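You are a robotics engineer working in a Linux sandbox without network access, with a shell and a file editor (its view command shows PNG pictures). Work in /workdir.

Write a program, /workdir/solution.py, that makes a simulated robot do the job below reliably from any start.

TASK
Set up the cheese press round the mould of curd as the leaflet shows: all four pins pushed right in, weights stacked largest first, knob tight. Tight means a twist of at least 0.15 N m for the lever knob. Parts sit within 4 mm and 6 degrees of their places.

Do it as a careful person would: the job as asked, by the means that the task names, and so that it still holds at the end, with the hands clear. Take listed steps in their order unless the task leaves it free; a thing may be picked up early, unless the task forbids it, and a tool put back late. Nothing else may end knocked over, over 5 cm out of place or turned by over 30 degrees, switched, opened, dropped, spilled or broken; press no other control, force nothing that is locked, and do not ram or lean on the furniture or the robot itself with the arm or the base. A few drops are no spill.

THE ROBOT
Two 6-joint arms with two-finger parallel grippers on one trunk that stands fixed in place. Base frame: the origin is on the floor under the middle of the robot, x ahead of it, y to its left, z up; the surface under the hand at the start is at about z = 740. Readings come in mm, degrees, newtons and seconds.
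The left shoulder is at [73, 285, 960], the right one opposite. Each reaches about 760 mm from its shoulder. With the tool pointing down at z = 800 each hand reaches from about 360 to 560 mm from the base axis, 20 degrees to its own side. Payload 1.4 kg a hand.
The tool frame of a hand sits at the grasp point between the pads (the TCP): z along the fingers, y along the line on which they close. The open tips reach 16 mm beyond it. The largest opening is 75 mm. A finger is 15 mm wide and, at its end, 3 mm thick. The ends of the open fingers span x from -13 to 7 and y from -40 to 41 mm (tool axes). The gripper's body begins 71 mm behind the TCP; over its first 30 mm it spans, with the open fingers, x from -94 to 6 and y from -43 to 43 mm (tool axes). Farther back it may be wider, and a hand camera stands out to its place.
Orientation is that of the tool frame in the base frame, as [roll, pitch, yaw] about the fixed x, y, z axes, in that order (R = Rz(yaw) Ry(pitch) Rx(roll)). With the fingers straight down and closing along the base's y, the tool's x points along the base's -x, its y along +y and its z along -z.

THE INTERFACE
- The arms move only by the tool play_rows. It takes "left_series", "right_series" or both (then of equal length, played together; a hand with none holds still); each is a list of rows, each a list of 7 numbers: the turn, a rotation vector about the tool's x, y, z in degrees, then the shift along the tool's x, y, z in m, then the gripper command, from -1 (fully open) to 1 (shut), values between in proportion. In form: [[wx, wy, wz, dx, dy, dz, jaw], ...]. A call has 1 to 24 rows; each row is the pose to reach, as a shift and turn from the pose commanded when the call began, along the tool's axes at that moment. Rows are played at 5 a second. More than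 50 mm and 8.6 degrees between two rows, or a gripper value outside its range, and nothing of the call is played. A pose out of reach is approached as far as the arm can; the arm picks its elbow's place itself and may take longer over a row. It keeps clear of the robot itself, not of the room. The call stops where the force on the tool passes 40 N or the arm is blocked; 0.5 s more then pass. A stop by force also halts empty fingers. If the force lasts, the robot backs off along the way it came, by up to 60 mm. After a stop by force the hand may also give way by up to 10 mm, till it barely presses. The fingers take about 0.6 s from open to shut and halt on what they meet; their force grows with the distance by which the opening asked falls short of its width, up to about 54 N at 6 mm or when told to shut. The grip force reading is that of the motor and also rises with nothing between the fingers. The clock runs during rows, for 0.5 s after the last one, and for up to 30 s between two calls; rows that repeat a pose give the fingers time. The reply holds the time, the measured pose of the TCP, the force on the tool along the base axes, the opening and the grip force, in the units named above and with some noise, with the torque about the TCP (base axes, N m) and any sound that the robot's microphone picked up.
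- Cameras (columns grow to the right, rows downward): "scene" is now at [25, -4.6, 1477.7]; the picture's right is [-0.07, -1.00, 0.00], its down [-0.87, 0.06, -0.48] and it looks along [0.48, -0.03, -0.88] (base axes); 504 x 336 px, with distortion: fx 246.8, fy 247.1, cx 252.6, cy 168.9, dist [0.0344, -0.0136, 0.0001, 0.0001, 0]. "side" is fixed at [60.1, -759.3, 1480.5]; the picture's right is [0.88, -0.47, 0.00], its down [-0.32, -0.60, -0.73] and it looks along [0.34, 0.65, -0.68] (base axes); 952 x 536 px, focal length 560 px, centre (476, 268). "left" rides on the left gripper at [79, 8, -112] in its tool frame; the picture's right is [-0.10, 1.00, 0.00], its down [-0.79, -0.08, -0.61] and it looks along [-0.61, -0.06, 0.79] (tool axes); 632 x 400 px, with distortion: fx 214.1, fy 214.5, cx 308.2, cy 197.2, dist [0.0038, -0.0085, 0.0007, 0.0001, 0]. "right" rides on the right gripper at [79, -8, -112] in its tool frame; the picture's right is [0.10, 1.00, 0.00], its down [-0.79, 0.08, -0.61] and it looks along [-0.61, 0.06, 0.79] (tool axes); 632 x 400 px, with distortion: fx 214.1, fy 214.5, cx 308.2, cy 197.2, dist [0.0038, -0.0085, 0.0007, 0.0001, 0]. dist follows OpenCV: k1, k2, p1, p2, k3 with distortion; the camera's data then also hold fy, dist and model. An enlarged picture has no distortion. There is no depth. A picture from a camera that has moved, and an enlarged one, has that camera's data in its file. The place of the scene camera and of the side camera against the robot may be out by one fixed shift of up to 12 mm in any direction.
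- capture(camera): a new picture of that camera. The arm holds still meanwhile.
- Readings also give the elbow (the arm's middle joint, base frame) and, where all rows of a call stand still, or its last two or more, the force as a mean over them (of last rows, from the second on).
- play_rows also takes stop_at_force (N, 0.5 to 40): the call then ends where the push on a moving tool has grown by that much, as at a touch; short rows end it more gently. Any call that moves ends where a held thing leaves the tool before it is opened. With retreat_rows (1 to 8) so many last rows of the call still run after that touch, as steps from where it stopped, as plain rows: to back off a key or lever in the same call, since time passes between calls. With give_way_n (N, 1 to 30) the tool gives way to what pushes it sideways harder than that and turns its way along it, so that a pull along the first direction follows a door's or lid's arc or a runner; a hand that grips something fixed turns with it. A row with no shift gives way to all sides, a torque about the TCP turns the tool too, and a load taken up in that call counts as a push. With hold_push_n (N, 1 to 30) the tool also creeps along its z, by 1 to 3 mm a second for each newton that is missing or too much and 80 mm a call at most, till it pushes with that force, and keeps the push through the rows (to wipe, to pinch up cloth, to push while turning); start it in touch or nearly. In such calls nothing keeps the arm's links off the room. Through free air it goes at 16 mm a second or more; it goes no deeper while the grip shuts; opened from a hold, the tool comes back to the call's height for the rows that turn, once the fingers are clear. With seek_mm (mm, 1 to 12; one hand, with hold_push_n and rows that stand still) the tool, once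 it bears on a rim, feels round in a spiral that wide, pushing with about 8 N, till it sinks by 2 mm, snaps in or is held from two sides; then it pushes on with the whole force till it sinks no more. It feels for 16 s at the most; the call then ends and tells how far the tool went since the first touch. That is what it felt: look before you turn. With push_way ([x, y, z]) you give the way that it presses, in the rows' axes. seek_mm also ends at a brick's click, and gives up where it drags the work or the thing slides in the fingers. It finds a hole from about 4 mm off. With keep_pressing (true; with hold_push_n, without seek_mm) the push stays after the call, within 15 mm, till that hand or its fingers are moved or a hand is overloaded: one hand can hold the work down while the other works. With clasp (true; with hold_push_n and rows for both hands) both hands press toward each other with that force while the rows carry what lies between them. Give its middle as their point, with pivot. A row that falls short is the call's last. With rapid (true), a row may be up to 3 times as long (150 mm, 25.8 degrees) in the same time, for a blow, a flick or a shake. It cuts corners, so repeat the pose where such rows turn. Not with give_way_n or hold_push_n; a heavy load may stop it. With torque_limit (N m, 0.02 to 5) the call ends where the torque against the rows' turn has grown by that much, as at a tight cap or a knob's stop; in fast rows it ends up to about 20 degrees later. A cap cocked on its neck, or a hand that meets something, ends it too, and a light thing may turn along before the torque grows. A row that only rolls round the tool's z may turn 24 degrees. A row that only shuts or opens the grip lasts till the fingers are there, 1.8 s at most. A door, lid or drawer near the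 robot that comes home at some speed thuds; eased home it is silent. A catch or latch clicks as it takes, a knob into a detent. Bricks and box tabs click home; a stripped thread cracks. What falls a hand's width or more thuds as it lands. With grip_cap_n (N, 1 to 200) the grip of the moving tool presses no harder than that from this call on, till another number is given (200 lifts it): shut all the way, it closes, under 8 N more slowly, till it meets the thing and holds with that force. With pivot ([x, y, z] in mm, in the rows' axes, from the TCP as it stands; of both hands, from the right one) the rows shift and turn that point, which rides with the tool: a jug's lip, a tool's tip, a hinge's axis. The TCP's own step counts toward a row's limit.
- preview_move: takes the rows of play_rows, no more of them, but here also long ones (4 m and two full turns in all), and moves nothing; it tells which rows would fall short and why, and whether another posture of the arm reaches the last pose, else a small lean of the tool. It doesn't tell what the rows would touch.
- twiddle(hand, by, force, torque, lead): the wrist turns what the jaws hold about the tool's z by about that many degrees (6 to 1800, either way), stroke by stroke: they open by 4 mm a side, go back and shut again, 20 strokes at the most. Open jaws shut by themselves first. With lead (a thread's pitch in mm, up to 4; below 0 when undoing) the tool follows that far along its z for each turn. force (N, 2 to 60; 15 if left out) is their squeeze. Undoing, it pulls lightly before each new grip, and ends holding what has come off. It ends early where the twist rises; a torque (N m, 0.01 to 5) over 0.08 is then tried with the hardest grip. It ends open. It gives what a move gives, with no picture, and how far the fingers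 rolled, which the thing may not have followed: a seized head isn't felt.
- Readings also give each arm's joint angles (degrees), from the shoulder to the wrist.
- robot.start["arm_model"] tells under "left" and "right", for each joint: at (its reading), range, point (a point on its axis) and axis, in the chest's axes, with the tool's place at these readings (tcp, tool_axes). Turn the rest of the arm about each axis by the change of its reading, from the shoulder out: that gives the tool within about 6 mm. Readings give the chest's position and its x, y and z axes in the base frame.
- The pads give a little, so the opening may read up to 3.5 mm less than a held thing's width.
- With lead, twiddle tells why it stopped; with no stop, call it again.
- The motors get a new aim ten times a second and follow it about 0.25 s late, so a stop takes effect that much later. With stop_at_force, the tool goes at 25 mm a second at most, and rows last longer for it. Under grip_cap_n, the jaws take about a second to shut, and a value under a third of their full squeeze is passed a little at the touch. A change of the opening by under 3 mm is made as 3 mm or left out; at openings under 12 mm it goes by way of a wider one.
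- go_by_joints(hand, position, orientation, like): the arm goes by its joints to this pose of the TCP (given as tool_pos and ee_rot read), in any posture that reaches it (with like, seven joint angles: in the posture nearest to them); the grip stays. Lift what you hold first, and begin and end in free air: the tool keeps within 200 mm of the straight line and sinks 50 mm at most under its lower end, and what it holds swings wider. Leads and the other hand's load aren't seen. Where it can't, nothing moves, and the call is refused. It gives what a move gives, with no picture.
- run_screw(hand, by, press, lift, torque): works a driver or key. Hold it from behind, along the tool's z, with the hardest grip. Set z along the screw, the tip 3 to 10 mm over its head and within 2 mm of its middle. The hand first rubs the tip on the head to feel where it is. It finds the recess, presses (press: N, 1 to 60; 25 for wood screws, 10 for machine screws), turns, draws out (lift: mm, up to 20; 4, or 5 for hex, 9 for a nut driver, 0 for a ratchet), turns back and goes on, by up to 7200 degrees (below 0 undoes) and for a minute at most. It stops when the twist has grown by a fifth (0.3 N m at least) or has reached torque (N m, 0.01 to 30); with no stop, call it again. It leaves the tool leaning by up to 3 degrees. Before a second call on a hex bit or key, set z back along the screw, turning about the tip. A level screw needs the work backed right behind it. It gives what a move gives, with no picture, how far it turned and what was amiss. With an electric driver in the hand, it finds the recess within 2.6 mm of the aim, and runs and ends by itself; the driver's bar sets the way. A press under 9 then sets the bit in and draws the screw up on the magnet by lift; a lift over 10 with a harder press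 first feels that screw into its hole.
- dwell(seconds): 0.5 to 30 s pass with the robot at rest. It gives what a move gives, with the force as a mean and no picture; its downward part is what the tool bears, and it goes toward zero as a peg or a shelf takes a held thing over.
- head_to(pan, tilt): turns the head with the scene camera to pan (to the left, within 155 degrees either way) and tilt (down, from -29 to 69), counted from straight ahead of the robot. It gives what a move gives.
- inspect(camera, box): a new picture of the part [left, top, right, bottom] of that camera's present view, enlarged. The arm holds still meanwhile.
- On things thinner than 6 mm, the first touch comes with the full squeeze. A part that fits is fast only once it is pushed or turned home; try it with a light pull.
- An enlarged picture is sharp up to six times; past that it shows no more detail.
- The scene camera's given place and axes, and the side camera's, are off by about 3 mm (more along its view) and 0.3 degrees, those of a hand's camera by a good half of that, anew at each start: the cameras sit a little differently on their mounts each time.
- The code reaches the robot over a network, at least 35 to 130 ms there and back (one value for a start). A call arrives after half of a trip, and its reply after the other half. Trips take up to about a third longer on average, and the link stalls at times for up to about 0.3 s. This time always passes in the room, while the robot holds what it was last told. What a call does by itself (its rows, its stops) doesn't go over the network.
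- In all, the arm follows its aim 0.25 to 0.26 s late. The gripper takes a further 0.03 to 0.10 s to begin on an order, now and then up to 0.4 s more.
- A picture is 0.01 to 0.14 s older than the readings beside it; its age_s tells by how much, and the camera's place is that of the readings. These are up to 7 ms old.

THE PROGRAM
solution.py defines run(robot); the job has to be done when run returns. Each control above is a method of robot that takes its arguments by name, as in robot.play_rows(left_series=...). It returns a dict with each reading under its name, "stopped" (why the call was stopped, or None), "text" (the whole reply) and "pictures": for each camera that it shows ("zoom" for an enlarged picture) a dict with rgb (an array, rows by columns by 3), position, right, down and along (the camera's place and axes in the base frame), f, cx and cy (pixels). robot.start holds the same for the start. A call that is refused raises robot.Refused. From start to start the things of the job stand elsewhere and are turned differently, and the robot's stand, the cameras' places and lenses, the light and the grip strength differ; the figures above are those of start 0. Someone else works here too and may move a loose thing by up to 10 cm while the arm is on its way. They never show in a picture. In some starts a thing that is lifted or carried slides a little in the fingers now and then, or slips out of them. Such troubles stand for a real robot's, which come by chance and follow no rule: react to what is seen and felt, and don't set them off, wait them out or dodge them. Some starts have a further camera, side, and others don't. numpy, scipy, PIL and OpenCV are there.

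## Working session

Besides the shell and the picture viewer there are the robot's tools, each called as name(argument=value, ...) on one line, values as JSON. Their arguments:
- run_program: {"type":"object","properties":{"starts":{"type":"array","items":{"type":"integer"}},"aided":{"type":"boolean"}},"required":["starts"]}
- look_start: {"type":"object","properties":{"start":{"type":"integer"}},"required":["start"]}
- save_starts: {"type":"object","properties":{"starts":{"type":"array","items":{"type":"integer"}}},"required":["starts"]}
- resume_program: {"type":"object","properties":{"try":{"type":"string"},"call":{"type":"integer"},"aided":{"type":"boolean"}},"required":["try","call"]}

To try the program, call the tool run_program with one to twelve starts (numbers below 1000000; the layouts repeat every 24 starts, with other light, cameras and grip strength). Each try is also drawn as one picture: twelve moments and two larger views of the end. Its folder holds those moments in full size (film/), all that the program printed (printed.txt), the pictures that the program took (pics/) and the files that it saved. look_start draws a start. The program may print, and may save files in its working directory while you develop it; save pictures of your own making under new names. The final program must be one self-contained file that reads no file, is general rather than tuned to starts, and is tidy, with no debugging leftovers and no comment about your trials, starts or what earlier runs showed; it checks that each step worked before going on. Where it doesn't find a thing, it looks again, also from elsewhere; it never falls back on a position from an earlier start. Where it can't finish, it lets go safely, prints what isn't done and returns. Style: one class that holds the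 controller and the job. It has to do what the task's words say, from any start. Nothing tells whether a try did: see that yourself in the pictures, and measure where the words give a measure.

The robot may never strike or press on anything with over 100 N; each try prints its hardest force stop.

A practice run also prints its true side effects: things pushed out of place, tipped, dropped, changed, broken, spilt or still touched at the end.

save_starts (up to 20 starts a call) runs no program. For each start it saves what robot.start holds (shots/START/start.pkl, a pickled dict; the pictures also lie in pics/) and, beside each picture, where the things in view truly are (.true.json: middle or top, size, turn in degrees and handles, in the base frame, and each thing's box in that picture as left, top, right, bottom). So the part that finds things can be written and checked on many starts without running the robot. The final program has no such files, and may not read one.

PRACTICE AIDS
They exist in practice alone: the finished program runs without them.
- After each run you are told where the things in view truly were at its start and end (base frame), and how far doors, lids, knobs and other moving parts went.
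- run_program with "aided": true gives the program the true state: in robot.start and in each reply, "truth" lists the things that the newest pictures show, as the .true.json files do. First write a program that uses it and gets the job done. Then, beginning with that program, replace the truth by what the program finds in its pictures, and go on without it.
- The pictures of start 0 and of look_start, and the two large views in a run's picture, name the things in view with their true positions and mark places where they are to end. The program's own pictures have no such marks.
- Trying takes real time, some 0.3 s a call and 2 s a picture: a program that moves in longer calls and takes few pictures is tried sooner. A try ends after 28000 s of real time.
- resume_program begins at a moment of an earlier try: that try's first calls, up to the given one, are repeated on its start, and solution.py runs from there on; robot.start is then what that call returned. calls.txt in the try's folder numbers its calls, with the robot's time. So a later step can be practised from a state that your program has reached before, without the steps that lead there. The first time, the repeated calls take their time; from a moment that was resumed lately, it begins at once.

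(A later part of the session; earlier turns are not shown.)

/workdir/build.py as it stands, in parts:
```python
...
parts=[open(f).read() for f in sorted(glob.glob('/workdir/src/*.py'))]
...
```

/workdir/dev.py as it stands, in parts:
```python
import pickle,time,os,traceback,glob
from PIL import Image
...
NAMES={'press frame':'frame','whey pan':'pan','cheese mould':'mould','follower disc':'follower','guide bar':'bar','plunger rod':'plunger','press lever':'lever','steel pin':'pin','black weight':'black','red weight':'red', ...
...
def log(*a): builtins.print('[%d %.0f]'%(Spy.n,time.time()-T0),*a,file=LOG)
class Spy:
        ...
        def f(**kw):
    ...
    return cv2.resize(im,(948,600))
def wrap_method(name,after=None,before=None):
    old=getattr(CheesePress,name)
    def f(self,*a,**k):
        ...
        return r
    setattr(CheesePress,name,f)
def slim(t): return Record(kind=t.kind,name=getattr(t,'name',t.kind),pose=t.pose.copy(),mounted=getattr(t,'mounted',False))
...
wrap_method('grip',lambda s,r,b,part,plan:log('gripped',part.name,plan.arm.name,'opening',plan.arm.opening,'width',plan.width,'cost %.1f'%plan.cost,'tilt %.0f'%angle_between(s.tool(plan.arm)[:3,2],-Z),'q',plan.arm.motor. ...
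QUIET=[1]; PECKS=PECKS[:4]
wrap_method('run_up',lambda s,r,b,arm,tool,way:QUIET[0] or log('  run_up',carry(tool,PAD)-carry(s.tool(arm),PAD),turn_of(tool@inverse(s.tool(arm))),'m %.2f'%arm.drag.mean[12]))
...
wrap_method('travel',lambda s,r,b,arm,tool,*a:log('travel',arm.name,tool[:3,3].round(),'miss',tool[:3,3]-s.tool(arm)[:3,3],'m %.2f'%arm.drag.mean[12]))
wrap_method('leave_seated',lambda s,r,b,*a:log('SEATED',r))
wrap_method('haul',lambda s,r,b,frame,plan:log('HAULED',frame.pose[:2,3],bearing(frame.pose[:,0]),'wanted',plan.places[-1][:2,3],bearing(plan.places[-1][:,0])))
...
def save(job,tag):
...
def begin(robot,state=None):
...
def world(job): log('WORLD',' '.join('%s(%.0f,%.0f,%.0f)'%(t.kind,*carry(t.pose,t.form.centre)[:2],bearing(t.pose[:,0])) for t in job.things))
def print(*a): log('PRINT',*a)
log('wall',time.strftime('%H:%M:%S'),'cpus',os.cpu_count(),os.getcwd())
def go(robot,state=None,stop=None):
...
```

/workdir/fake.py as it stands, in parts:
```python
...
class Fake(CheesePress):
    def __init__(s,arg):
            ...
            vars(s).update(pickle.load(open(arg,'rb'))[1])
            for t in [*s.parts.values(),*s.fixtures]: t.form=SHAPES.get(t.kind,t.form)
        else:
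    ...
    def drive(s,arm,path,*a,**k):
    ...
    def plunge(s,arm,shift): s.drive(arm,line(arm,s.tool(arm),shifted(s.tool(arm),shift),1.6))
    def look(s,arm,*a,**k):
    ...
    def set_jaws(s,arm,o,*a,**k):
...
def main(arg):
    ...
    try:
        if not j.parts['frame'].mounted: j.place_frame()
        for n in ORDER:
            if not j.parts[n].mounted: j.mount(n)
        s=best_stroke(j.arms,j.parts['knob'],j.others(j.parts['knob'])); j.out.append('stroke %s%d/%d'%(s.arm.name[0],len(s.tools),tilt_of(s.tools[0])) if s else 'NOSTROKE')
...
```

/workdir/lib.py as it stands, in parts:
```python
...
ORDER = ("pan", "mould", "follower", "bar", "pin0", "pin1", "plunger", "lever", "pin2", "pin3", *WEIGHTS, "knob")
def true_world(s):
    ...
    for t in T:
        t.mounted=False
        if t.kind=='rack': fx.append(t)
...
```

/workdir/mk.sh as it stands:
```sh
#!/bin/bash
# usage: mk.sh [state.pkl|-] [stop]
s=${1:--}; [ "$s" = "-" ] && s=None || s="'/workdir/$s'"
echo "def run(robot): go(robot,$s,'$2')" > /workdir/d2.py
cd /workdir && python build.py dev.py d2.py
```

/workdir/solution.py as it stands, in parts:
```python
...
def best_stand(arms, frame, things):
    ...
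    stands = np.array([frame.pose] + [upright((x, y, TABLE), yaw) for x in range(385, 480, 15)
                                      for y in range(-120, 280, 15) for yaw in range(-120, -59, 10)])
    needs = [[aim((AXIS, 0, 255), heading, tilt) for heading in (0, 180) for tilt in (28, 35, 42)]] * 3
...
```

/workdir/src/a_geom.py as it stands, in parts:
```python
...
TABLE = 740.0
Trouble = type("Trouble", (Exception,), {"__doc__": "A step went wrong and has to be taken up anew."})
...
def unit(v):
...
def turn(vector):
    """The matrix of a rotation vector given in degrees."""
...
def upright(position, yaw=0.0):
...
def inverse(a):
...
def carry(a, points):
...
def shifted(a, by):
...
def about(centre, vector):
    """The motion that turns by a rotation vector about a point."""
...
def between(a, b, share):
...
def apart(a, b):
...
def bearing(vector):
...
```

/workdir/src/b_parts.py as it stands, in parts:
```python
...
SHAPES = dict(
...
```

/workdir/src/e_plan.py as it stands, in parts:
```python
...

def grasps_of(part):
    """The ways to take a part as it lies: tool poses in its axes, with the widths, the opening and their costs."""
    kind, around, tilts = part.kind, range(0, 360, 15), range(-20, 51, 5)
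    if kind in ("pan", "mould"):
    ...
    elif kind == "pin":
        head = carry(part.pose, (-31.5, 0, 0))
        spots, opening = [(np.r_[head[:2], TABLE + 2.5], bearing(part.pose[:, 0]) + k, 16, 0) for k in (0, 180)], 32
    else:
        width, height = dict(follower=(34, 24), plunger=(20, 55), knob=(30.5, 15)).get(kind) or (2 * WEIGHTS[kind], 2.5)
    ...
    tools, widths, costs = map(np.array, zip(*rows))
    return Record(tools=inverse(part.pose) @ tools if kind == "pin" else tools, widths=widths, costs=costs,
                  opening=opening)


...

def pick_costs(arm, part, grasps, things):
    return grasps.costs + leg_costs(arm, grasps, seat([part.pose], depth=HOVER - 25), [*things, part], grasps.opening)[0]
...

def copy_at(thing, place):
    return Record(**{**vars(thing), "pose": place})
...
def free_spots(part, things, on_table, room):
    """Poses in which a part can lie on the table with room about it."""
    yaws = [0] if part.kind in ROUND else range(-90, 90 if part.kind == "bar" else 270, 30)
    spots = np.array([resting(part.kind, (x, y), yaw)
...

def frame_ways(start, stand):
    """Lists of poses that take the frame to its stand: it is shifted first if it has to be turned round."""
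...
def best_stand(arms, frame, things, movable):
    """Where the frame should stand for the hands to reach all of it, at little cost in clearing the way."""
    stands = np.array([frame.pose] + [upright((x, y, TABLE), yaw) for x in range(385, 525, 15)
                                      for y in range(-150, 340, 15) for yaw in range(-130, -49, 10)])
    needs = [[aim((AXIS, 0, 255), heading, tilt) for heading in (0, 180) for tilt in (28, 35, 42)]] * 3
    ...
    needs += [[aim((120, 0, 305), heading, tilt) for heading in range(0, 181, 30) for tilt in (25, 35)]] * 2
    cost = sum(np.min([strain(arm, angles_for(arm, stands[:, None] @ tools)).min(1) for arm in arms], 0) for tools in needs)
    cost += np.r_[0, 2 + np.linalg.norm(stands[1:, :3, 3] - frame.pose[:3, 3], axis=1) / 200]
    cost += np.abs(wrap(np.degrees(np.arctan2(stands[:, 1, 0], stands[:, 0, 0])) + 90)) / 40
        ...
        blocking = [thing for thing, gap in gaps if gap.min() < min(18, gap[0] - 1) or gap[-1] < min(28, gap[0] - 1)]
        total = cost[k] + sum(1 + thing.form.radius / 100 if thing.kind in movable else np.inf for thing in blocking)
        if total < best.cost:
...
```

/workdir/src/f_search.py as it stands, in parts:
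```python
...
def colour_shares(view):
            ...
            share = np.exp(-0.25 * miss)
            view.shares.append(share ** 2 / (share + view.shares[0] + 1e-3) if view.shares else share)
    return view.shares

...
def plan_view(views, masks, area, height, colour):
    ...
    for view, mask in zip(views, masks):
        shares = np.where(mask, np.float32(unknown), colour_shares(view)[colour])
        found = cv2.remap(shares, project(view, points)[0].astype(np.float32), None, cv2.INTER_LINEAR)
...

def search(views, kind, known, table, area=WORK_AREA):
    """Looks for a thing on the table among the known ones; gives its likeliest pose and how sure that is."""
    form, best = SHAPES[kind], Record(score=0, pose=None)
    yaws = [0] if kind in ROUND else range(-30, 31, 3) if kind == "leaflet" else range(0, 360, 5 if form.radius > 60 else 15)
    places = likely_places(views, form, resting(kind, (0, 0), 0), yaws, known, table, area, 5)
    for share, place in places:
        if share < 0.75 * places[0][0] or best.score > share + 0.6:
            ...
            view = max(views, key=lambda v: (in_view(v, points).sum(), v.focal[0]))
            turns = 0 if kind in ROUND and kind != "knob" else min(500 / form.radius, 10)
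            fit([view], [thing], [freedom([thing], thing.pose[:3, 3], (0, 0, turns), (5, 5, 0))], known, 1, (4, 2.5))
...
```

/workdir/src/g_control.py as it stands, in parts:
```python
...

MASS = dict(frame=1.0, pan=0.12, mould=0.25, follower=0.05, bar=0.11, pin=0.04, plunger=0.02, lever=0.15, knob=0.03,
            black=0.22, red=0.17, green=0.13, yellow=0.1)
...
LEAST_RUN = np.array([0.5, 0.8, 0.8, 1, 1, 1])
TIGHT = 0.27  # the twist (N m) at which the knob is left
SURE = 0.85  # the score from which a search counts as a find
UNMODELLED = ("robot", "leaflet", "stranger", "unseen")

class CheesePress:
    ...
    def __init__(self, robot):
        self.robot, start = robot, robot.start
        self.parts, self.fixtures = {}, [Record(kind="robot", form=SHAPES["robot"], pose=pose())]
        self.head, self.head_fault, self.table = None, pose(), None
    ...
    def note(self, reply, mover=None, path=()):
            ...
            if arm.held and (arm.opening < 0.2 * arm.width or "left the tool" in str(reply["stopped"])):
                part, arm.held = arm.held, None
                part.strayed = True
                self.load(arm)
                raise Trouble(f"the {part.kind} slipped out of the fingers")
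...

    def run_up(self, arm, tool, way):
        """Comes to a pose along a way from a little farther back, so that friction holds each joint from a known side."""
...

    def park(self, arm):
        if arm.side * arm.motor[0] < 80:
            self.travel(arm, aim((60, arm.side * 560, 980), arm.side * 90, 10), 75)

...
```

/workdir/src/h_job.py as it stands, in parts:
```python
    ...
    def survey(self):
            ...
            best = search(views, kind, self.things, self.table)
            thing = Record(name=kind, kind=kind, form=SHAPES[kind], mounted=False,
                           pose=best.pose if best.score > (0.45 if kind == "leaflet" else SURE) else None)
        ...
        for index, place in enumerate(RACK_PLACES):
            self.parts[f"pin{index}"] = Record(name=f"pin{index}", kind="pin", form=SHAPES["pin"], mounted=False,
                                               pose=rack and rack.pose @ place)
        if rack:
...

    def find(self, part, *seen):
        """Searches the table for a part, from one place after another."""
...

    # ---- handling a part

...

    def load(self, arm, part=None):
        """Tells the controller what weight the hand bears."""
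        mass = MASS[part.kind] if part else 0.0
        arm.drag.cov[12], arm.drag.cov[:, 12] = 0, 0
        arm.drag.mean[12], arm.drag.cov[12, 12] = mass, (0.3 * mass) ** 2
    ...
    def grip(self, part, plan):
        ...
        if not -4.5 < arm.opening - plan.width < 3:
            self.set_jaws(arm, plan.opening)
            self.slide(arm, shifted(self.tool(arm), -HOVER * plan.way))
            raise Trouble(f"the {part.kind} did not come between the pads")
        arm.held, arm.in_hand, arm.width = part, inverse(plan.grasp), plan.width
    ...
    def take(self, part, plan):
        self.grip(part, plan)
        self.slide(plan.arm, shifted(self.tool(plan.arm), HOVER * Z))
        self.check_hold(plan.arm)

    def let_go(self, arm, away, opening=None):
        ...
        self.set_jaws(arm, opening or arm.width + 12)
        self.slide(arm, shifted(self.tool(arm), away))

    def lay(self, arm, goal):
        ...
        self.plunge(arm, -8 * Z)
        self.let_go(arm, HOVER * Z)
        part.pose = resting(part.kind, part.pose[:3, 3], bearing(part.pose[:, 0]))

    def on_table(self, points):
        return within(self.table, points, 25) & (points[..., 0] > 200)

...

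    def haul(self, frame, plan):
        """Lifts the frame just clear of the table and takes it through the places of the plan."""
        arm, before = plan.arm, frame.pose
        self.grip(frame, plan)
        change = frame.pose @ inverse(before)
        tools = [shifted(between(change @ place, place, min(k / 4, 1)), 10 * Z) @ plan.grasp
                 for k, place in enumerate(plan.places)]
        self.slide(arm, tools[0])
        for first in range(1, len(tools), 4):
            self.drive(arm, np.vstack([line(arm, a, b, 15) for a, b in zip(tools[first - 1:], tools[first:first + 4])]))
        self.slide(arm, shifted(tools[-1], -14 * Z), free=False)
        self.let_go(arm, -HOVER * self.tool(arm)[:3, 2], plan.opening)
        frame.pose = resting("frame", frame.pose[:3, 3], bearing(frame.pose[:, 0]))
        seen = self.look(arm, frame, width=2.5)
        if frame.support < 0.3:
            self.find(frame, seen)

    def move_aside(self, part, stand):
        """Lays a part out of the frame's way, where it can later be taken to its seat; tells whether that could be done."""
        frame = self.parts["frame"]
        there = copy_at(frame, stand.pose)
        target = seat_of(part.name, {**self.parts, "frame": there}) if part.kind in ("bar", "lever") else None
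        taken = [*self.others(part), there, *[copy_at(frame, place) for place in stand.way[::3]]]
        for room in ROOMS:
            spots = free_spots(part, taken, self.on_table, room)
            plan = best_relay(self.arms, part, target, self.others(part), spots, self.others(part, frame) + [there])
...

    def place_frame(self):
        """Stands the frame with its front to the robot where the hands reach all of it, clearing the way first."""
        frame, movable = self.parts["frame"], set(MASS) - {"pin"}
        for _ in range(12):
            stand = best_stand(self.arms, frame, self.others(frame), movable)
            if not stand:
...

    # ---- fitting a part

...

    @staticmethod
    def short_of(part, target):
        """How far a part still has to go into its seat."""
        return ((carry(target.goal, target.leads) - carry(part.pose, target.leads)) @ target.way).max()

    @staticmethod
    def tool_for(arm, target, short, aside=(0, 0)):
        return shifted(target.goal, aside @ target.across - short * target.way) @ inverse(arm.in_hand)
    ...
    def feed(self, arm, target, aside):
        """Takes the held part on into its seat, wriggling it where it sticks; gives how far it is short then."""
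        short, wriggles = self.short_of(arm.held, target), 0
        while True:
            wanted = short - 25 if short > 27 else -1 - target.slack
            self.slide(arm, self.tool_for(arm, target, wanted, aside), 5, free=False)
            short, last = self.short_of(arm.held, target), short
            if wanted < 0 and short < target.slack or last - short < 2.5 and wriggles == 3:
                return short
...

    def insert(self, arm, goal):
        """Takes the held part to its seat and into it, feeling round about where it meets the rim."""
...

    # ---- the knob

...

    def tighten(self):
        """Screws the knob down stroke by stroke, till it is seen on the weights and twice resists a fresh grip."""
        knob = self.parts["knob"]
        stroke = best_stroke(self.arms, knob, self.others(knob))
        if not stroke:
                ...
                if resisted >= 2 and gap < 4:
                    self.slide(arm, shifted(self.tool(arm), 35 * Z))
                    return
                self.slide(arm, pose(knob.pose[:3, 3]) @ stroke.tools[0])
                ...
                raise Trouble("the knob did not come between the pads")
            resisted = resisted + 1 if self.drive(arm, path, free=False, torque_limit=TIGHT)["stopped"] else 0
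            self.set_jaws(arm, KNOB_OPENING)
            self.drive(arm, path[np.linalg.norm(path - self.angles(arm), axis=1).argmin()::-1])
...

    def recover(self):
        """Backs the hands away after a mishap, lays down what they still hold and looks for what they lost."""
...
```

```bash
cd /workdir && cat > e.py <<'EOF'
from sub import *
# ---- planning
sub(P,'for x in range(385, 525, 15)','for x in range(385, 510, 15)')
sub(P,'range(-130, -49, 10)','range(-120, -59, 10)')
sub(P,'''    cost = sum(np.min([strain(arm, angles_for(arm, stands[:, None] @ tools)).min(1) for arm in arms], 0) for tools in needs)
''','''    farther = pose(12 * X) @ stands[:, None]
    cost = sum(np.min([strain(arm, angles_for(arm, farther @ tools)).min(1) for arm in arms], 0) for tools in needs)
''')
sub(P,'sum(1 + thing.form.radius / 100 if thing.kind in movable','sum(1 + thing.form.radius / 200 if thing.kind in movable')
sub(P,'''def grasps_of(part):
    """The ways to take a part as it lies: tool poses in its axes, with the widths, the opening and their costs."""
''','''def toppled(part):
    return part.kind == "plunger" and abs(part.pose[2, 2]) < 0.5


def grasps_of(part):
    """The ways to take a part as it lies: tool poses in its axes, with the widths, the opening and their costs.

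    The costs are shaken up after each mishap with the part, so that other ways get their turn.
    """
''')
sub(P,'''        head = carry(part.pose, (-31.5, 0, 0))
        spots, opening = [(np.r_[head[:2], TABLE + 2.5], bearing(part.pose[:, 0]) + k, 16, 0) for k in (0, 180)], 32
''','''        low = carry(part.pose, (-31.5, 0, 0)) - 6.5 * Z
        low[2] = max(low[2], TABLE + 2.5)
        spots, opening = [(low, bearing(part.pose[:, 0]) + k, 16, 0) for k in (0, 180)], 32
    elif toppled(part):
        low, tilts = carry(part.pose, 62 * Z) - 6 * Z, range(-50, 51, 5)
        spots, opening = [(low, bearing(part.pose[:, 2]) + k, 20, 0) for k in (0, 180)], 42
''')
sub(P,'''    return Record(tools=inverse(part.pose) @ tools if kind == "pin" else tools, widths=widths, costs=costs,
                  opening=opening)
''','''    costs += np.random.default_rng(part.mishaps).uniform(0, 0.6 * part.mishaps, len(costs))
    return Record(tools=inverse(part.pose) @ tools if kind == "pin" or toppled(part) else tools, widths=widths,
                  costs=costs, opening=opening)
''')
cut(P,'def pick_costs(','def copy_at(','''def pick_costs(arm, part, grasps, things, way=-Z):
    return grasps.costs + leg_costs(arm, grasps, seat([part.pose], way, HOVER - 25), [*things, part], grasps.opening)[0]


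def in_seat(part, target):
    """Whether a part is in a seat or on its rim."""
    offset = target.goals[0][:3, 3] - part.pose[:3, 3]
    short = offset @ target.way
    return -6 < short < target.depth + 14 and np.linalg.norm(offset - short * target.way) < 15


def best_carry(arms, part, target, things):
    """The cheapest arm and grasp that take a part from where it lies to a seat, or None."""
    grasps, seated, best = grasps_of(part), in_seat(part, target), None
    way = target.way if seated else -Z
    for arm in arms:
        picks = pick_costs(arm, part, grasps, things, way)
        places, goals = leg_costs(arm, grasps, target, things, grasps.widths[0] + np.array([0, 12]), picks < np.inf)
        k = (picks + places).argmin()
        if picks[k] + places[k] < (best.cost if best else np.inf):
            best = Record(arm=arm, cost=picks[k] + places[k], grasp=grasps.tools[k], way=way, width=grasps.widths[k],
                          opening=grasps.opening, goal=target.goals[goals[k]], seated=seated)
    return best


''')
sub(P,'yaws = [0] if part.kind in ROUND else range(','yaws = [0] if part.kind in ROUND and not toppled(part) else range(')
sub(P,'def frame_ways(','''def best_spot(arm, things, spots):
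    """The pose in which an arm can best lay down what it holds, or None."""
    nearest = np.argsort(np.linalg.norm(spots[:, :3, 3] - arm.held.pose[:3, 3], axis=1))[:400]
    goals = np.array([goal for spot in spots[nearest] for goal in alike(arm.held.kind, spot)[::3]]).reshape(-1, 4, 4)
    costs = rate(arm, goals @ inverse(arm.in_hand), -Z, (0, HOVER), arm.width + 12, things)
    return goals[(costs + np.linspace(0, 1, len(costs))).argmin()] if (costs < np.inf).any() else None


def frame_ways(''')
# ---- searching
sub(F,'''            view.shares.append(share ** 2 / (share + view.shares[0] + 1e-3) if view.shares else share)
''','''            share = share ** 2 / (share + view.shares[0] + 1e-3) if view.shares else share
            view.shares.append(share.astype(np.float16))
''')
sub(F,'np.float32(unknown), colour_shares(view)[colour])','np.float32(unknown), colour_shares(view)[colour].astype(np.float32))')
sub(F,'''def search(views, kind, known, table, area=WORK_AREA):
    """Looks for a thing on the table among the known ones; gives its likeliest pose and how sure that is."""
    form, best = SHAPES[kind], Record(score=0, pose=None)
    yaws = [0] if kind in ROUND else range(-30, 31, 3) if kind == "leaflet" else range(0, 360, 5 if form.radius > 60 else 15)
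    places = likely_places(views, form, resting(kind, (0, 0), 0), yaws, known, table, area, 5)
''','''def search(views, kind, known, table, on_side=False):
    """Looks for a thing on the table among the known ones; gives its likeliest pose and how sure that is."""
    form, best, plain = SHAPES[kind], Record(score=0, pose=None), kind in ROUND and not on_side
    yaws = [0] if plain else range(-30, 31, 3) if kind == "leaflet" else range(0, 360, 5 if form.radius > 60 else 15)
    lie = pose((-form.centre[2], 0, TABLE + form.high[0]), turn(Y * 90)) if on_side else resting(kind, (0, 0), 0)
    places = likely_places(views, form, lie, yaws, known, table, WORK_AREA, 5)
''')
sub(F,'turns = 0 if kind in ROUND and kind != "knob" else','turns = 0 if plain and kind != "knob" else')
# ---- control
sub(G,'MASS = dict(frame=1.0,','MASS = dict(frame=1.1,')
sub(G,'TIGHT = 0.27','SOFT_GRIP = 8.0  # the squeeze (N) that lets a pin swivel into line with its hole\nTIGHT = 0.27')
sub(G,'''                part, arm.held = arm.held, None
                part.strayed = True
''','''                part, arm.held = arm.held, None
                part.pose = None
''')
sub(G,'    def run_up(','''    def back_off(self, arm, shift):
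        """Shifts the tool as far along a straight line as the arm allows."""
        path = line(arm, self.tool(arm), shifted(self.tool(arm), shift))
        count = np.argmin(np.r_[leeway(arm, path) > min(2, leeway(arm, self.angles(arm))), False])
        if count:
            self.slide(arm, tool_at(arm, path[count - 1]))

    def withdraw(self, arm):
        """Backs the hand out of a tight place, along the roomiest of a few straight ways."""
        tool, spheres, things = self.tool(arm), self.spheres(arm), self.others(arm.held)
        shifts = [HOVER * unit(up * Z - back * tool[:3, 2]) for up, back in ((1, 0), (1, 1), (0, 1), (-0.7, 1))]
        paths = [line(arm, tool, shifted(tool, shift), 8) for shift in shifts]
        rooms = [room_for(arm, path, spheres, things).mean() if leeway(arm, path).min() > 0 else -99 for path in paths]
        self.back_off(arm, shifts[np.argmax(rooms)])

    def run_up(''')
sub(G,'''    def park(self, arm):
        if arm.side * arm.motor[0] < 80:
''','''    @staticmethod
    def parked(arm):
        return arm.side * arm.motor[0] > 80 and tool_at(arm, arm.motor)[2, 3] > 950

    def park(self, arm):
        if not self.parked(arm):
''')
# ---- job
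sub(H,'thing = Record(name=kind, kind=kind, form=SHAPES[kind], mounted=False,','thing = Record(name=kind, kind=kind, form=SHAPES[kind], mounted=False, mishaps=0,')
sub(H,'''form=SHAPES["pin"], mounted=False,
                                               pose=''','''form=SHAPES["pin"], mounted=False,
                                               mishaps=0, pose=''')
cut(H,'    def find(','    # ---- handling','''    def search_seat(self, part):
        """Looks from the head whether a part is in its seat or on the way into it; gives its pose or None."""
        target, press = seat_of(part.name, self.parts), self.press_parts()
        view = self.head_view(target.goals[0][:3, 3] + 130 * np.vstack([np.eye(3), -np.eye(3)]))
        fit([view], press, [freedom([view], press[0].pose[:3, 3], 0.3, 4)], rough=1, widths=(6, 3))
        trials = [copy_at(part, shifted(target.goals[0], -short * target.way)) for short in np.arange(0, target.depth, 6)]
        for trial in trials:
            fit([view], [trial], [freedom([trial], trial.pose[:3, 3], 1.0, 1.5)], self.things, 0, (4, 2.5))
        best = max(trials, key=lambda trial: trial.support)
        return best.pose if best.support > 0.5 and best.seen > 20 else None

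    def find(self, part, *seen):
        """Searches for a part, standing or toppled or in its seat, from one place after another."""
        part.pose = None
        for count, (views, hands) in enumerate(self.sightings(seen)):
            best = max((search(views, part.kind, self.things + hands, self.table, on_side)
                        for on_side in {False, part.kind == "plunger"}), key=lambda found: found.score)
            if best.score > SURE:
                part.pose = best.pose
            elif count == len(seen) and self.parts["frame"].mounted and part.name in ORDER:
                part.pose = self.search_seat(part)
            if part.pose is not None:
                return
        raise Trouble(f"the {part.kind} is nowhere to be seen")

''')
sub(H,'''    def load(self, arm, part=None):
        """Tells the controller what weight the hand bears."""
        mass = MASS[part.kind] if part else 0.0
''','''    def load(self, arm, part=None, share=1.0):
        """Tells the controller what weight the hand bears."""
        mass = share * MASS[part.kind] if part else 0.0
''')
sub(H,'''            self.set_jaws(arm, plan.opening)
            self.slide(arm, shifted(self.tool(arm), -HOVER * plan.way))
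''','''            self.set_jaws(arm, plan.opening)
            self.back_off(arm, -HOVER * plan.way)
''')
sub(H,'''        self.slide(plan.arm, shifted(self.tool(plan.arm), HOVER * Z))
''','''        self.back_off(plan.arm, HOVER * Z)
''')
sub(H,'''        self.slide(arm, shifted(self.tool(arm), away))
''','''        self.back_off(arm, away)
''')
sub(H,'''        self.let_go(arm, HOVER * Z)
        part.pose = resting(part.kind, part.pose[:3, 3], bearing(part.pose[:, 0]))
''','''        try:
            self.let_go(arm, HOVER * Z)
        finally:
            part.pose = goal
''')
cut(H,'    def haul(','    def move_aside(','''    def haul(self, frame, plan):
        """Takes up the frame's weight bit by bit, lifts it just clear of the table and takes it through the plan."""
        arm, before = plan.arm, frame.pose
        self.grip(frame, plan)
        change = frame.pose @ inverse(before)
        tools = [shifted(between(change @ place, place, min(k / 4, 1)), 12 * Z) @ plan.grasp
                 for k, place in enumerate(plan.places)]
        for share in np.linspace(0.2, 1, 5):
            self.load(arm, frame, share)
            self.rest(arm)
        self.slide(arm, tools[0])
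        for first in range(1, len(tools), 4):
            self.drive(arm, np.vstack([line(arm, a, b, 15) for a, b in zip(tools[first - 1:], tools[first:first + 4])]))
        self.slide(arm, shifted(tools[-1], -16 * Z), free=False)
        self.leave_frame(arm)

    def leave_frame(self, arm):
        frame = arm.held
        self.let_go(arm, -HOVER * self.tool(arm)[:3, 2], 70)
        frame.pose = resting("frame", frame.pose[:3, 3], bearing(frame.pose[:, 0]))
        seen = self.look(arm, frame, width=2.5)
        if frame.support < 0.3:
            self.find(frame, seen)

''')
cut(H,'        for _ in range(12):\n            stand','    # ---- fitting a part','''        for _ in range(16):
            stand = best_stand(self.arms, frame, self.others(frame), movable)
            if not stand:
                break
            length, angle = apart(frame.pose, stand.pose)
            if length < 14 and angle < 5:
                frame.mounted = True
                return
            if not stand.blocking:
                plan = best_haul(self.arms, frame, stand.pose, self.others(frame))
                if not plan:
                    break
                self.haul(frame, plan)
            elif not any(self.move_aside(part, stand) for part in stand.blocking):
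                movable.remove(max(stand.blocking, key=lambda part: part.form.radius).kind)
        raise Trouble("the frame can't be brought within reach")

''')
sub(H,'''        short, wriggles = self.short_of(arm.held, target), 0
        while True:
            wanted = short - 25 if short > 27 else -1 - target.slack
            self.slide(arm, self.tool_for(arm, target, wanted, aside), 5, free=False)
''','''        short, wriggles = self.short_of(arm.held, target), 0
        grip = dict(grip_cap_n=SOFT_GRIP) if arm.held.kind == "pin" else {}
        while True:
            wanted = short - 20 if short > 22 else -1 - target.slack
            self.slide(arm, self.tool_for(arm, target, wanted, aside), 5, free=False, **grip)
''')
cut(H,'    def insert(','    # ---- the knob','''    def draw_out(self, arm, target, room):
        """Takes the held part back out of its seat, and grips it hard again."""
        self.slide(arm, self.tool_for(arm, target, target.depth + room), 6, free=False)
        self.rest(arm, 2, grip_cap_n=200)

    def insert(self, arm, goal):
        """Takes the held part to its seat and into it, feeling round about where it meets the rim."""
        part, frame = arm.held, self.parts["frame"]
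        target = self.aim_at(part, goal)
        self.travel(arm, self.tool_for(arm, target, target.depth + 25))
        self.check_hold(arm, None if part.kind in HIDING else frame)
        if frame.support < 0.3 and frame.seen > 60:
            self.look(arm, frame, width=4.0)
        for count, aside in enumerate(PECKS):
            target = self.line_up(arm, goal)
            inside = max(target.depth - 4, 1.5)
            self.approach(arm, self.tool_for(arm, target, target.depth + GATE, aside), target.run, 0.7,
                          carry(arm.in_hand, target.leads), 2)
            self.plunge(arm, target.way * (self.short_of(part, target) - max(target.depth - 7, -2)))
            for phase in (0, np.pi):
                if self.short_of(part, target) > inside:
                    self.rub(arm, target, target.depth - 1, aside, 2.5 + 0.2 * count, 2.0, phase + count)
            if self.short_of(part, target) < inside and self.feed(arm, target, aside) < target.slack:
                return target
            self.draw_out(arm, target, target.slack + 2)
        raise Trouble(f"the {part.kind} does not go in")

    def carry_plan(self, part):
        """How to take a part to its seat; it is first laid elsewhere if it can't well get there as it lies."""
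        target = seat_of(part.name, self.parts)
        if toppled(part) and part.mishaps % 2:
            part.pose = about(carry(part.pose, part.form.centre), 180 * Z) @ part.pose
        plan = best_carry(self.arms, part, target, self.others(part))
        for room in () if in_seat(part, target) else ROOMS:
            if not plan or plan.cost > 7 + part.mishaps:
                spots = free_spots(part, self.others(part), self.on_table, room)
                relay = best_relay(self.arms, part, target, self.others(part), spots)
                if relay and (not plan or relay.cost + 2 < plan.cost):
                    self.take(part, relay)
                    self.lay(relay.arm, relay.goal)
                    plan = best_carry(self.arms, part, target, self.others(part))
        if not plan:
            raise Trouble(f"no hand can take the {part.kind} to its place")
        return plan

    def leave_seated(self, arm, target):
        """Lets go of a part in its seat and looks how it sits there."""
        part = arm.held
        if part.kind == "pin":
            self.let_go(arm, -30 * target.way)
            self.back_off(arm, 60 * Z - 15 * target.way)
        else:
            self.let_go(arm, -(target.depth + 25) * target.way)
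        part.pose = target.goal
        self.look(arm, part, [surroundings(part, part.form.centre)] if part.form.radius < 45 else (), seated=True)
        if part.support < 0.25:
            self.find(part)

    def sits_right(self, part):
        target = self.aim_at(part, part.pose)
        return (self.short_of(part, target) < 3 and apart(part.pose, target.goal)[0] < 4.5
                and angle_between(part.pose[:3, 2], target.goal[:3, 2]) < 5)

    def mount(self, part):
        """Takes a part to its seat; one that is in it but not right in is pushed on or seated anew."""
        if not self.sits_right(part):
            plan = self.carry_plan(part)
            arm, target = plan.arm, self.aim_at(part, plan.goal)
            if plan.seated:
                self.grip(part, plan)
            else:
                self.take(part, plan)
            if not (plan.seated and part.kind == "pin" and part.mishaps % 2 and self.feed(arm, target, (0, 0)) < target.slack):
                if plan.seated:
                    self.draw_out(arm, target, 25)
                target = self.insert(arm, plan.goal)
            if part.kind == "knob":
                self.start_thread(arm)
            self.leave_seated(arm, target)
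        if not self.sits_right(part):
            raise Trouble(f"the {part.kind} is not right in its place")
        part.pose, part.mounted = self.aim_at(part, part.pose).goal, True

''')
sub(H,'''    def tighten(self):
        """Screws the knob down stroke by stroke, till it is seen on the weights and twice resists a fresh grip."""
        knob = self.parts["knob"]
''','''    def tighten(self, knob):
        """Screws the knob down stroke by stroke, till it is seen on the weights and twice resists a fresh grip."""
''')
sub(H,'''                    self.slide(arm, shifted(self.tool(arm), 35 * Z))
''','''                    self.back_off(arm, 35 * Z)
''')
sub(H,'''            resisted = resisted + 1 if self.drive(arm, path, free=False, torque_limit=TIGHT)["stopped"] else 0
''','''            stopped = self.drive(arm, path, free=False, torque_limit=TIGHT)["stopped"]
            resisted = resisted + 1 if "torque" in str(stopped) else 0
''')
sub(H,'''    def place_frame(self):''','''    def place_frame(self, frame):''')
sub(H,'''        frame, movable = self.parts["frame"], set(MASS) - {"pin"}
''','''        movable = set(MASS) - {"pin"}
''')
cut(H,'    def recover(',None,'''    def put_aside(self, arm):
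        """Lays what a hand holds on a free spot of the table."""
        part = arm.held
        target = self.aim_at(part, part.pose)
        if in_seat(part, target):
            self.draw_out(arm, target, 25)
        else:
            self.withdraw(arm)
        self.look(arm)
        for room in ROOMS:
            goal = best_spot(arm, self.others(part), free_spots(part, self.others(part), self.on_table, room))
            if goal is not None:
                return self.lay(arm, goal)
        raise Trouble(f"there is no room to lay the {part.kind} down")

    def free_hands(self):
        for arm in self.arms:
            if arm.held and arm.held.kind == "frame":
                self.leave_frame(arm)
            elif arm.held:
                self.put_aside(arm)
            elif not self.parked(arm):
                self.set_jaws(arm, arm.opening + 14 * (arm.jaw == 1))
                self.withdraw(arm)

    def recover(self):
        """Frees the hands after a mishap and looks for what has been lost."""
        self.free_hands()
        for part in self.parts.values():
            if part.pose is None:
                self.find(part)

    def persist(self, step, *parts):
        """Does a step, taking it up anew when it goes wrong; tells whether it got done."""
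        for count in range(ATTEMPTS):
            try:
                if count:
                    self.recover()
                step(*parts)
                return True
            except (Trouble, self.robot.Refused, np.linalg.LinAlgError) as trouble:
                print(f"Mishap: {trouble}.")
                for part in parts:
                    part.mishaps += 1
        return False

    def stand_clear(self):
        for arm in self.arms:
            if arm.held:
                self.free_hands()
            self.park(arm)

    def work(self):
        """Does the leaflet's steps in their order, and says what is left undone."""
        undone = [("stand the frame", self.place_frame, "frame"), *[(f"fit the {name}", self.mount, name) for name in ORDER],
                  ("tighten the knob", self.tighten, "knob")]
        if self.persist(self.survey):
            while undone and self.persist(undone[0][1], self.parts[undone[0][2]]):
                undone.pop(0)
        left = [words for words, _, _ in undone] + ["take the hands clear"] * (not self.persist(self.stand_clear))
        print(f"Not done: {', '.join(left)}." if left else "The cheese press is set up.")


def run(robot):
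    CheesePress(robot).work()
''')
sub(G,'UNMODELLED = ','ATTEMPTS = 8\nUNMODELLED = ')
sub('lib.py','t.mounted=False','t.mounted=False; t.mishaps=0')
sub('fake.py',"j.place_frame()","j.place_frame(j.parts['frame'])")
sub('fake.py',"j.mount(n)","j.mount(j.parts[n])")
sub('fake.py',"for t in [*s.parts.values(),*s.fixtures]: t.form=SHAPES.get(t.kind,t.form)","for t in [*s.parts.values(),*s.fixtures]: t.form=SHAPES.get(t.kind,t.form); t.mishaps=0")
EOF
python e.py; sed -n '/def survey/,/def other_views/p' src/h_job.py
```

```text
    def survey(self):
        """Finds the table and all that stands on it."""
        self.fixtures.append(Record(kind="unseen", form=SHAPES["unseen"], pose=pose()))
        views = self.table_views()
        self.fixtures.pop()
        self.table = table_outline(views)
        for kind in ("frame", "leaflet", "lever", "bar", "pan", "mould", "follower", "full rack", *WEIGHTS, "plunger", "knob"):
            best = search(views, kind, self.things, self.table)
            thing = Record(name=kind, kind=kind, form=SHAPES[kind], mounted=False, mishaps=0,
                           pose=best.pose if best.score > (0.45 if kind == "leaflet" else SURE) else None)
            if kind in MASS:
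                self.parts[kind] = thing
            elif thing.pose is not None:
                self.fixtures.append(thing)
        shown, before = [thing for thing in self.things if thing.kind != "robot"], views[0].pose
        fit(views[1:], shown, [freedom(views, before[:3, 3], (0.3, 0.3, 0), (0, 0, 8))]
            + [freedom([thing], thing.pose[:3, 3], (0, 0, 3), (20, 20, 0)) for thing in shown], widths=(4, 4, 2.5, 2.5))
        self.head_fault = views[0].pose @ inverse(before)
        self.fixtures += strangers(views, self.things, self.table)
        rack = next((thing for thing in self.fixtures if thing.kind == "full rack"), None)
        for index, place in enumerate(RACK_PLACES):
            self.parts[f"pin{index}"] = Record(name=f"pin{index}", kind="pin", form=SHAPES["pin"], mounted=False,
                                               mishaps=0, pose=rack and rack.pose @ place)
        if rack:
            rack.kind, rack.form = "rack", SHAPES["rack"]
        for part in self.parts.values():
            if part.pose is None:
                self.find(part)

    def other_views(self):
```

```bash
cd /workdir && cat > e.py <<'EOF'
from sub import *
sub(G,'''                part, arm.held = arm.held, None
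                part.pose = None
''','''                part, arm.held = arm.held, None
                part.lost = True
''')
sub(G,'''self.parts, self.fixtures = {}, [Record(kind="robot", form=SHAPES["robot"], pose=pose())]''',
'''self.parts, self.fixtures = {}, [Record(kind="robot", form=SHAPES["robot"], pose=pose())]''')
cut(H,'    def survey(','    def other_views(','''    def add_part(self, name, kind, place):
        self.parts[name] = Record(name=name, kind=kind, form=SHAPES[kind], pose=place, lost=place is None,
                                  mounted=False, mishaps=0)

    def survey(self):
        """Finds the table and all that stands on it."""
        self.fixtures[1:] = [Record(kind="unseen", form=SHAPES["unseen"], pose=pose())]
        views = self.table_views()
        self.fixtures.pop()
        self.table = table_outline(views)
        for kind in ("frame", "leaflet", "lever", "bar", "pan", "mould", "follower", "full rack", *WEIGHTS, "plunger", "knob"):
            best = search(views, kind, self.things, self.table)
            place = best.pose if best.score > (0.45 if kind == "leaflet" else SURE) else None
            if kind in MASS:
                self.add_part(kind, kind, place)
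            elif place is not None:
                self.fixtures.append(Record(kind=kind, form=SHAPES[kind], pose=place))
        shown, before = [thing for thing in self.things if thing.kind != "robot"], views[0].pose
        fit(views[1:], shown, [freedom(views, before[:3, 3], (0.3, 0.3, 0), (0, 0, 8))]
            + [freedom([thing], thing.pose[:3, 3], (0, 0, 3), (20, 20, 0)) for thing in shown], widths=(4, 4, 2.5, 2.5))
        self.head_fault = views[0].pose @ inverse(before)
        self.fixtures += strangers(views, self.things, self.table)
        rack = next((thing for thing in self.fixtures if thing.kind == "full rack"), None)
        for index, place in enumerate(RACK_PLACES):
            self.add_part(f"pin{index}", "pin", rack and rack.pose @ place)
        if rack:
            rack.kind, rack.form = "rack", SHAPES["rack"]

''')
sub(H,'''[freedom([trial], trial.pose[:3, 3], 1.0, 1.5)], self.things, 0,''','''[freedom([trial], trial.pose[:3, 3], 1.0, 1.5)], self.others(part), 0,''')
cut(H,'    def find(','    # ---- handling','''    def find(self, part, *seen):
        """Searches for a part, standing or toppled or in its seat, from one place after another."""
        part.lost = True
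        for count, (views, hands) in enumerate(self.sightings(seen)):
            best = max((search(views, part.kind, self.others(part) + hands, self.table, on_side)
                        for on_side in {False, part.kind == "plunger"}), key=lambda found: found.score)
            place = best.pose if best.score > SURE else None
            if place is None and count == len(seen) and self.parts["frame"].mounted:
                place = self.search_seat(part)
            if place is not None:
                part.pose, part.lost = place, False
                return
        raise Trouble(f"the {part.kind} is nowhere to be seen")

''')
sub(H,'''        try:
            self.let_go(arm, HOVER * Z)
        finally:
            part.pose = goal
''','''        self.let_go(arm, HOVER * Z)
        part.pose = goal
''')
sub(H,'if toppled(part) and part.mishaps % 2:','if toppled(part):')
sub(P,'uniform(0, 0.6 * part.mishaps, len(costs))','uniform(0, 0.6 * max(part.mishaps - 1, 0), len(costs))')
cut(H,'    def recover(',None,'''    def persist(self, step, *parts):
        """Does a step, freeing the hands and taking it up anew when it goes wrong; tells whether it got done."""
        for count in range(ATTEMPTS):
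            try:
                if count:
                    self.free_hands()
                for part in self.parts.values() if parts else ():
                    if part.lost:
                        self.find(part)
                step(*parts)
                return True
            except (Trouble, self.robot.Refused, np.linalg.LinAlgError) as trouble:
                print(f"Mishap: {trouble}.")
                for part in parts:
                    part.mishaps += 1
        return False

    def stand_clear(self):
        if any(arm.held or arm.jaw == 1 for arm in self.arms):
            self.free_hands()
        for arm in self.arms:
            self.park(arm)

    def work(self):
        """Does the leaflet's steps in their order, and says what is left undone."""
        todo = {"standing the frame": (self.place_frame, "frame"),
                **{f"fitting the {name}": (self.mount, name) for name in ORDER},
                "tightening the knob": (self.tighten, "knob")}
        if self.persist(self.survey):
            for words, (step, name) in list(todo.items()):
                if not self.persist(step, self.parts[name]):
                    break
                del todo[words]
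        undone = list(todo) + ([] if self.persist(self.stand_clear) else ["taking the hands clear"])
        print(f"Not done: {', '.join(undone)}." if undone else "The cheese press is set up.")


def run(robot):
    CheesePress(robot).work()
''')
sub('lib.py','t.mishaps=0','t.mishaps=0; t.lost=False')
sub('fake.py','t.mishaps=0','t.mishaps=0; t.lost=False')
# ---- dev harness
sub('dev.py','QUIET=[1]; PECKS=PECKS[:4]','QUIET=[1]')
sub('dev.py',"wrap_method('leave_seated',lambda s,r,b,*a:log('SEATED',r))","wrap_method('leave_seated',lambda s,r,b,*a:log('SEATED',b.name,s.sits_right(b),'short %.1f'%s.short_of(b,s.aim_at(b,b.pose))),lambda s,arm,*a:arm.held)\nwrap_method('find',lambda s,r,b,part,*a:log('FOUND',part.name,part.pose[:3,3],part.pose[:3,2],'TRUE',[(t['centre'],t['tilt']) for t in Spy.truth or [] if NAMES[t['name']]==part.kind]),lambda s,part,*a:log('FIND',part.name,part.pose is not None and part.pose[:3,3]))\nwrap_method('look_at_knob',lambda s,r,b,*a:log('knob gap %.1f'%r))")
sub('dev.py',"t.form=SHAPES.get(t.kind,t.form)\n","t.form=SHAPES.get(t.kind,t.form); vars(t).setdefault('mishaps',0); vars(t).setdefault('lost',False)\n")
cut('dev.py','def go(','JL=open','''class Halt(Exception): pass
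def go(robot,state=None,stop=None):
    job=begin(robot,state); P=CheesePress.persist
    def persist(self,step,*parts):
        tag=parts[0].name if parts else step.__name__
        if step==self.tighten: tag='tighten'
        elif (state and step==self.survey) or (parts and parts[0].mounted): return True
        if tag in('frame','pan'): world(self)
        if parts: save(self,tag)
        if tag==stop: raise Halt
        return P(self,step,*parts)
    CheesePress.persist=persist
    try: job.work()
    except Halt: pass
    except Exception: log(traceback.format_exc())
    import resource; log('RSS',resource.getrusage(0).ru_maxrss//1024,'cpu %.0f'%time.process_time(),'t',Spy.t)
    return job
_views=CheesePress.table_views
def table_views(self):
    v=_views(self)
    if self.table is not None: pickle.dump(dict(views=[Record(**{**vars(x),'rgb':x.rgb.astype(np.uint8),'slopes':{}}) for x in v],things=[slim(t) for t in self.things if t.kind!='stranger'],table=self.table,truth=Spy.truth),open('T%04d.pkl'%Spy.n,'wb'))
    return v
CheesePress.table_views=table_views
''')
sub('dev.py',"def print(*a): log('PRINT',*a)","def print(*a):\n    tb=sys.exc_info()[2]; log('PRINT',*a,tb and '@'+'/'.join(f.name for f in traceback.extract_tb(tb) if f.name!='f') or '')")
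sub('dev.py',"import pickle,time,os,traceback,glob","import pickle,time,os,traceback,glob,sys")
sub('dev.py',"def wrap_method(name,after=None,before=None):","def wrap_method(name,after=None,before=None):\n    global log")
sub('dev.py',"    setattr(CheesePress,name,f)","    f.__name__=name; setattr(CheesePress,name,f)")
EOF
python e.py; ./mk.sh - none; cat > t31.py <<'EOF'
from fake import *
# toppled plunger and put_aside checks
rng=np.random.default_rng(int(sys.argv[1]))
for k in range(5):
    j=Fake('runs/030_start0/S0415_knob.pkl'); t0=time.time()
    for n in ('knob','black','red','green','yellow','lever','pin2','pin3'): j.parts[n].pose=None; j.parts[n].mounted=False
    j.parts['lever'].pose=upright((240,-80,740),-90)
    p=j.parts['plunger']; p.mounted=False; p.mishaps=1
    p.pose=upright((rng.uniform(280,520),rng.uniform(330,480),0),rng.uniform(0,360))@pose((-37,0,750),turn(Y*90)); j.out.append(str((p.pose[:2,3].round(),round(bearing(p.pose[:,2])))))
    for a in range(3):
        try: j.mount(p); break
        except Trouble as t: j.out.append('FAIL %s'%t); p.mishaps+=1; j.free_hands()
    print(' '.join(j.out),'%.0fs'%(time.time()-t0))
EOF
export OMP_NUM_THREADS=1; (python t31.py 1 > o1.txt 2>&1 & python fake.py 3 16 17 10 > o2.txt 2>&1; wait); cat o1.txt o2.txt | cut -c1-400
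```

```text
2089 lines
(array([380., 443.]), 52) plun:L40/2.4 0s
(array([540., 360.]), 152) plun:L0/4.8 0s
(array([514., 403.]), -162) plun:L0/3.7 0s
(array([323., 452.]), -166) plun:L-5/2.0 0s
(array([371., 413.]), 109) plun:L-5/2.0 0s
3 bar:R20/4.1 >(420,-600,-150) fram:R50/1.6 >(459,-45,-119) pan:L30/1.3 moul:R35/1.1 foll:L30/1.1 bar:R35/2.4 pin0:R5/3.2 >(360,-240,-59) pin0:L35/1.4 pin1:R5/3.2 >(360,-240,-59) pin1:L35/1.4 plun:L35/1.2 leve:R30/3.9 pin2:R15/3.1 >(300,-240,-59) pin2:L30/1.4 pin3:R30/1.9 blac:R30/1.3 red:R30/1.5 gree:R30/1.6 yell:R30/1.6 knob:R30/1.1 stroke r16/40 | 12s cpu, 726s sim
16 bar:R20/4.4 >(420,-600,150) fram:R50/1.4 >(504,-120,-119) pan:L35/1.7 moul:R35/1.1 foll:L45/1.6 bar:R35/2.6 pin0:R45/6.7 pin1:R30/1.5 plun:R40/1.3 leve:R30/4.1 pin2:R20/3.1 >(390,-30,0) pin2:L35/1.6 pin3:R30/1.6 blac:R30/1.3 red:R35/1.6 gree:R50/2.8 yell:R30/1.6 knob:R35/1.1 stroke r15/40 | 11s cpu, 644s sim
17 bar:L30/4.8 >(420,690,0) fram:L60/1.0 >(489,269,-119) pan:L30/1.2 moul:L25/1.0 foll:L25/1.0 bar:L35/2.8 pin0:R10/2.9 >(390,0,0) pin0:L25/1.3 pin1:R15/2.8 >(420,0,0) pin1:L25/1.2 plun:L30/1.0 leve:L-15/4.7 pin2:R20/3.0 >(420,0,0) pin2:L30/1.4 pin3:R20/3.1 >(360,-30,0) pin3:L20/1.5 blac:L35/1.4 red:L35/1.7 gree:L50/2.3 yell:L50/2.3 knob:L50/1.7 stroke l15/40 | 25s cpu, 731s sim
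10 bar:L15/4.4 >(270,660,90) fram:L50/1.4 >(415,195,-70) pan:L25/1.2 moul:L25/1.0 foll:L25/1.0 bar:L25/1.9 pin0:L5/3.2 >(240,-60,-90) pin0:L25/1.4 pin1:L5/3.1 >(240,-90,-90) pin1:L25/1.3 plun:L50/2.1 leve:L25/2.5 pin2:L5/3.4 >(240,-60,-90) pin2:L30/1.5 pin3:R5/3.3 >(360,-180,-29) pin3:L30/1.6 blac:L35/1.3 red:R50/2.1 gree:R50/2.2 yell:L35/1.7 knob:R50/1.6 stroke l13/40 | 18s cpu, 709s sim
```

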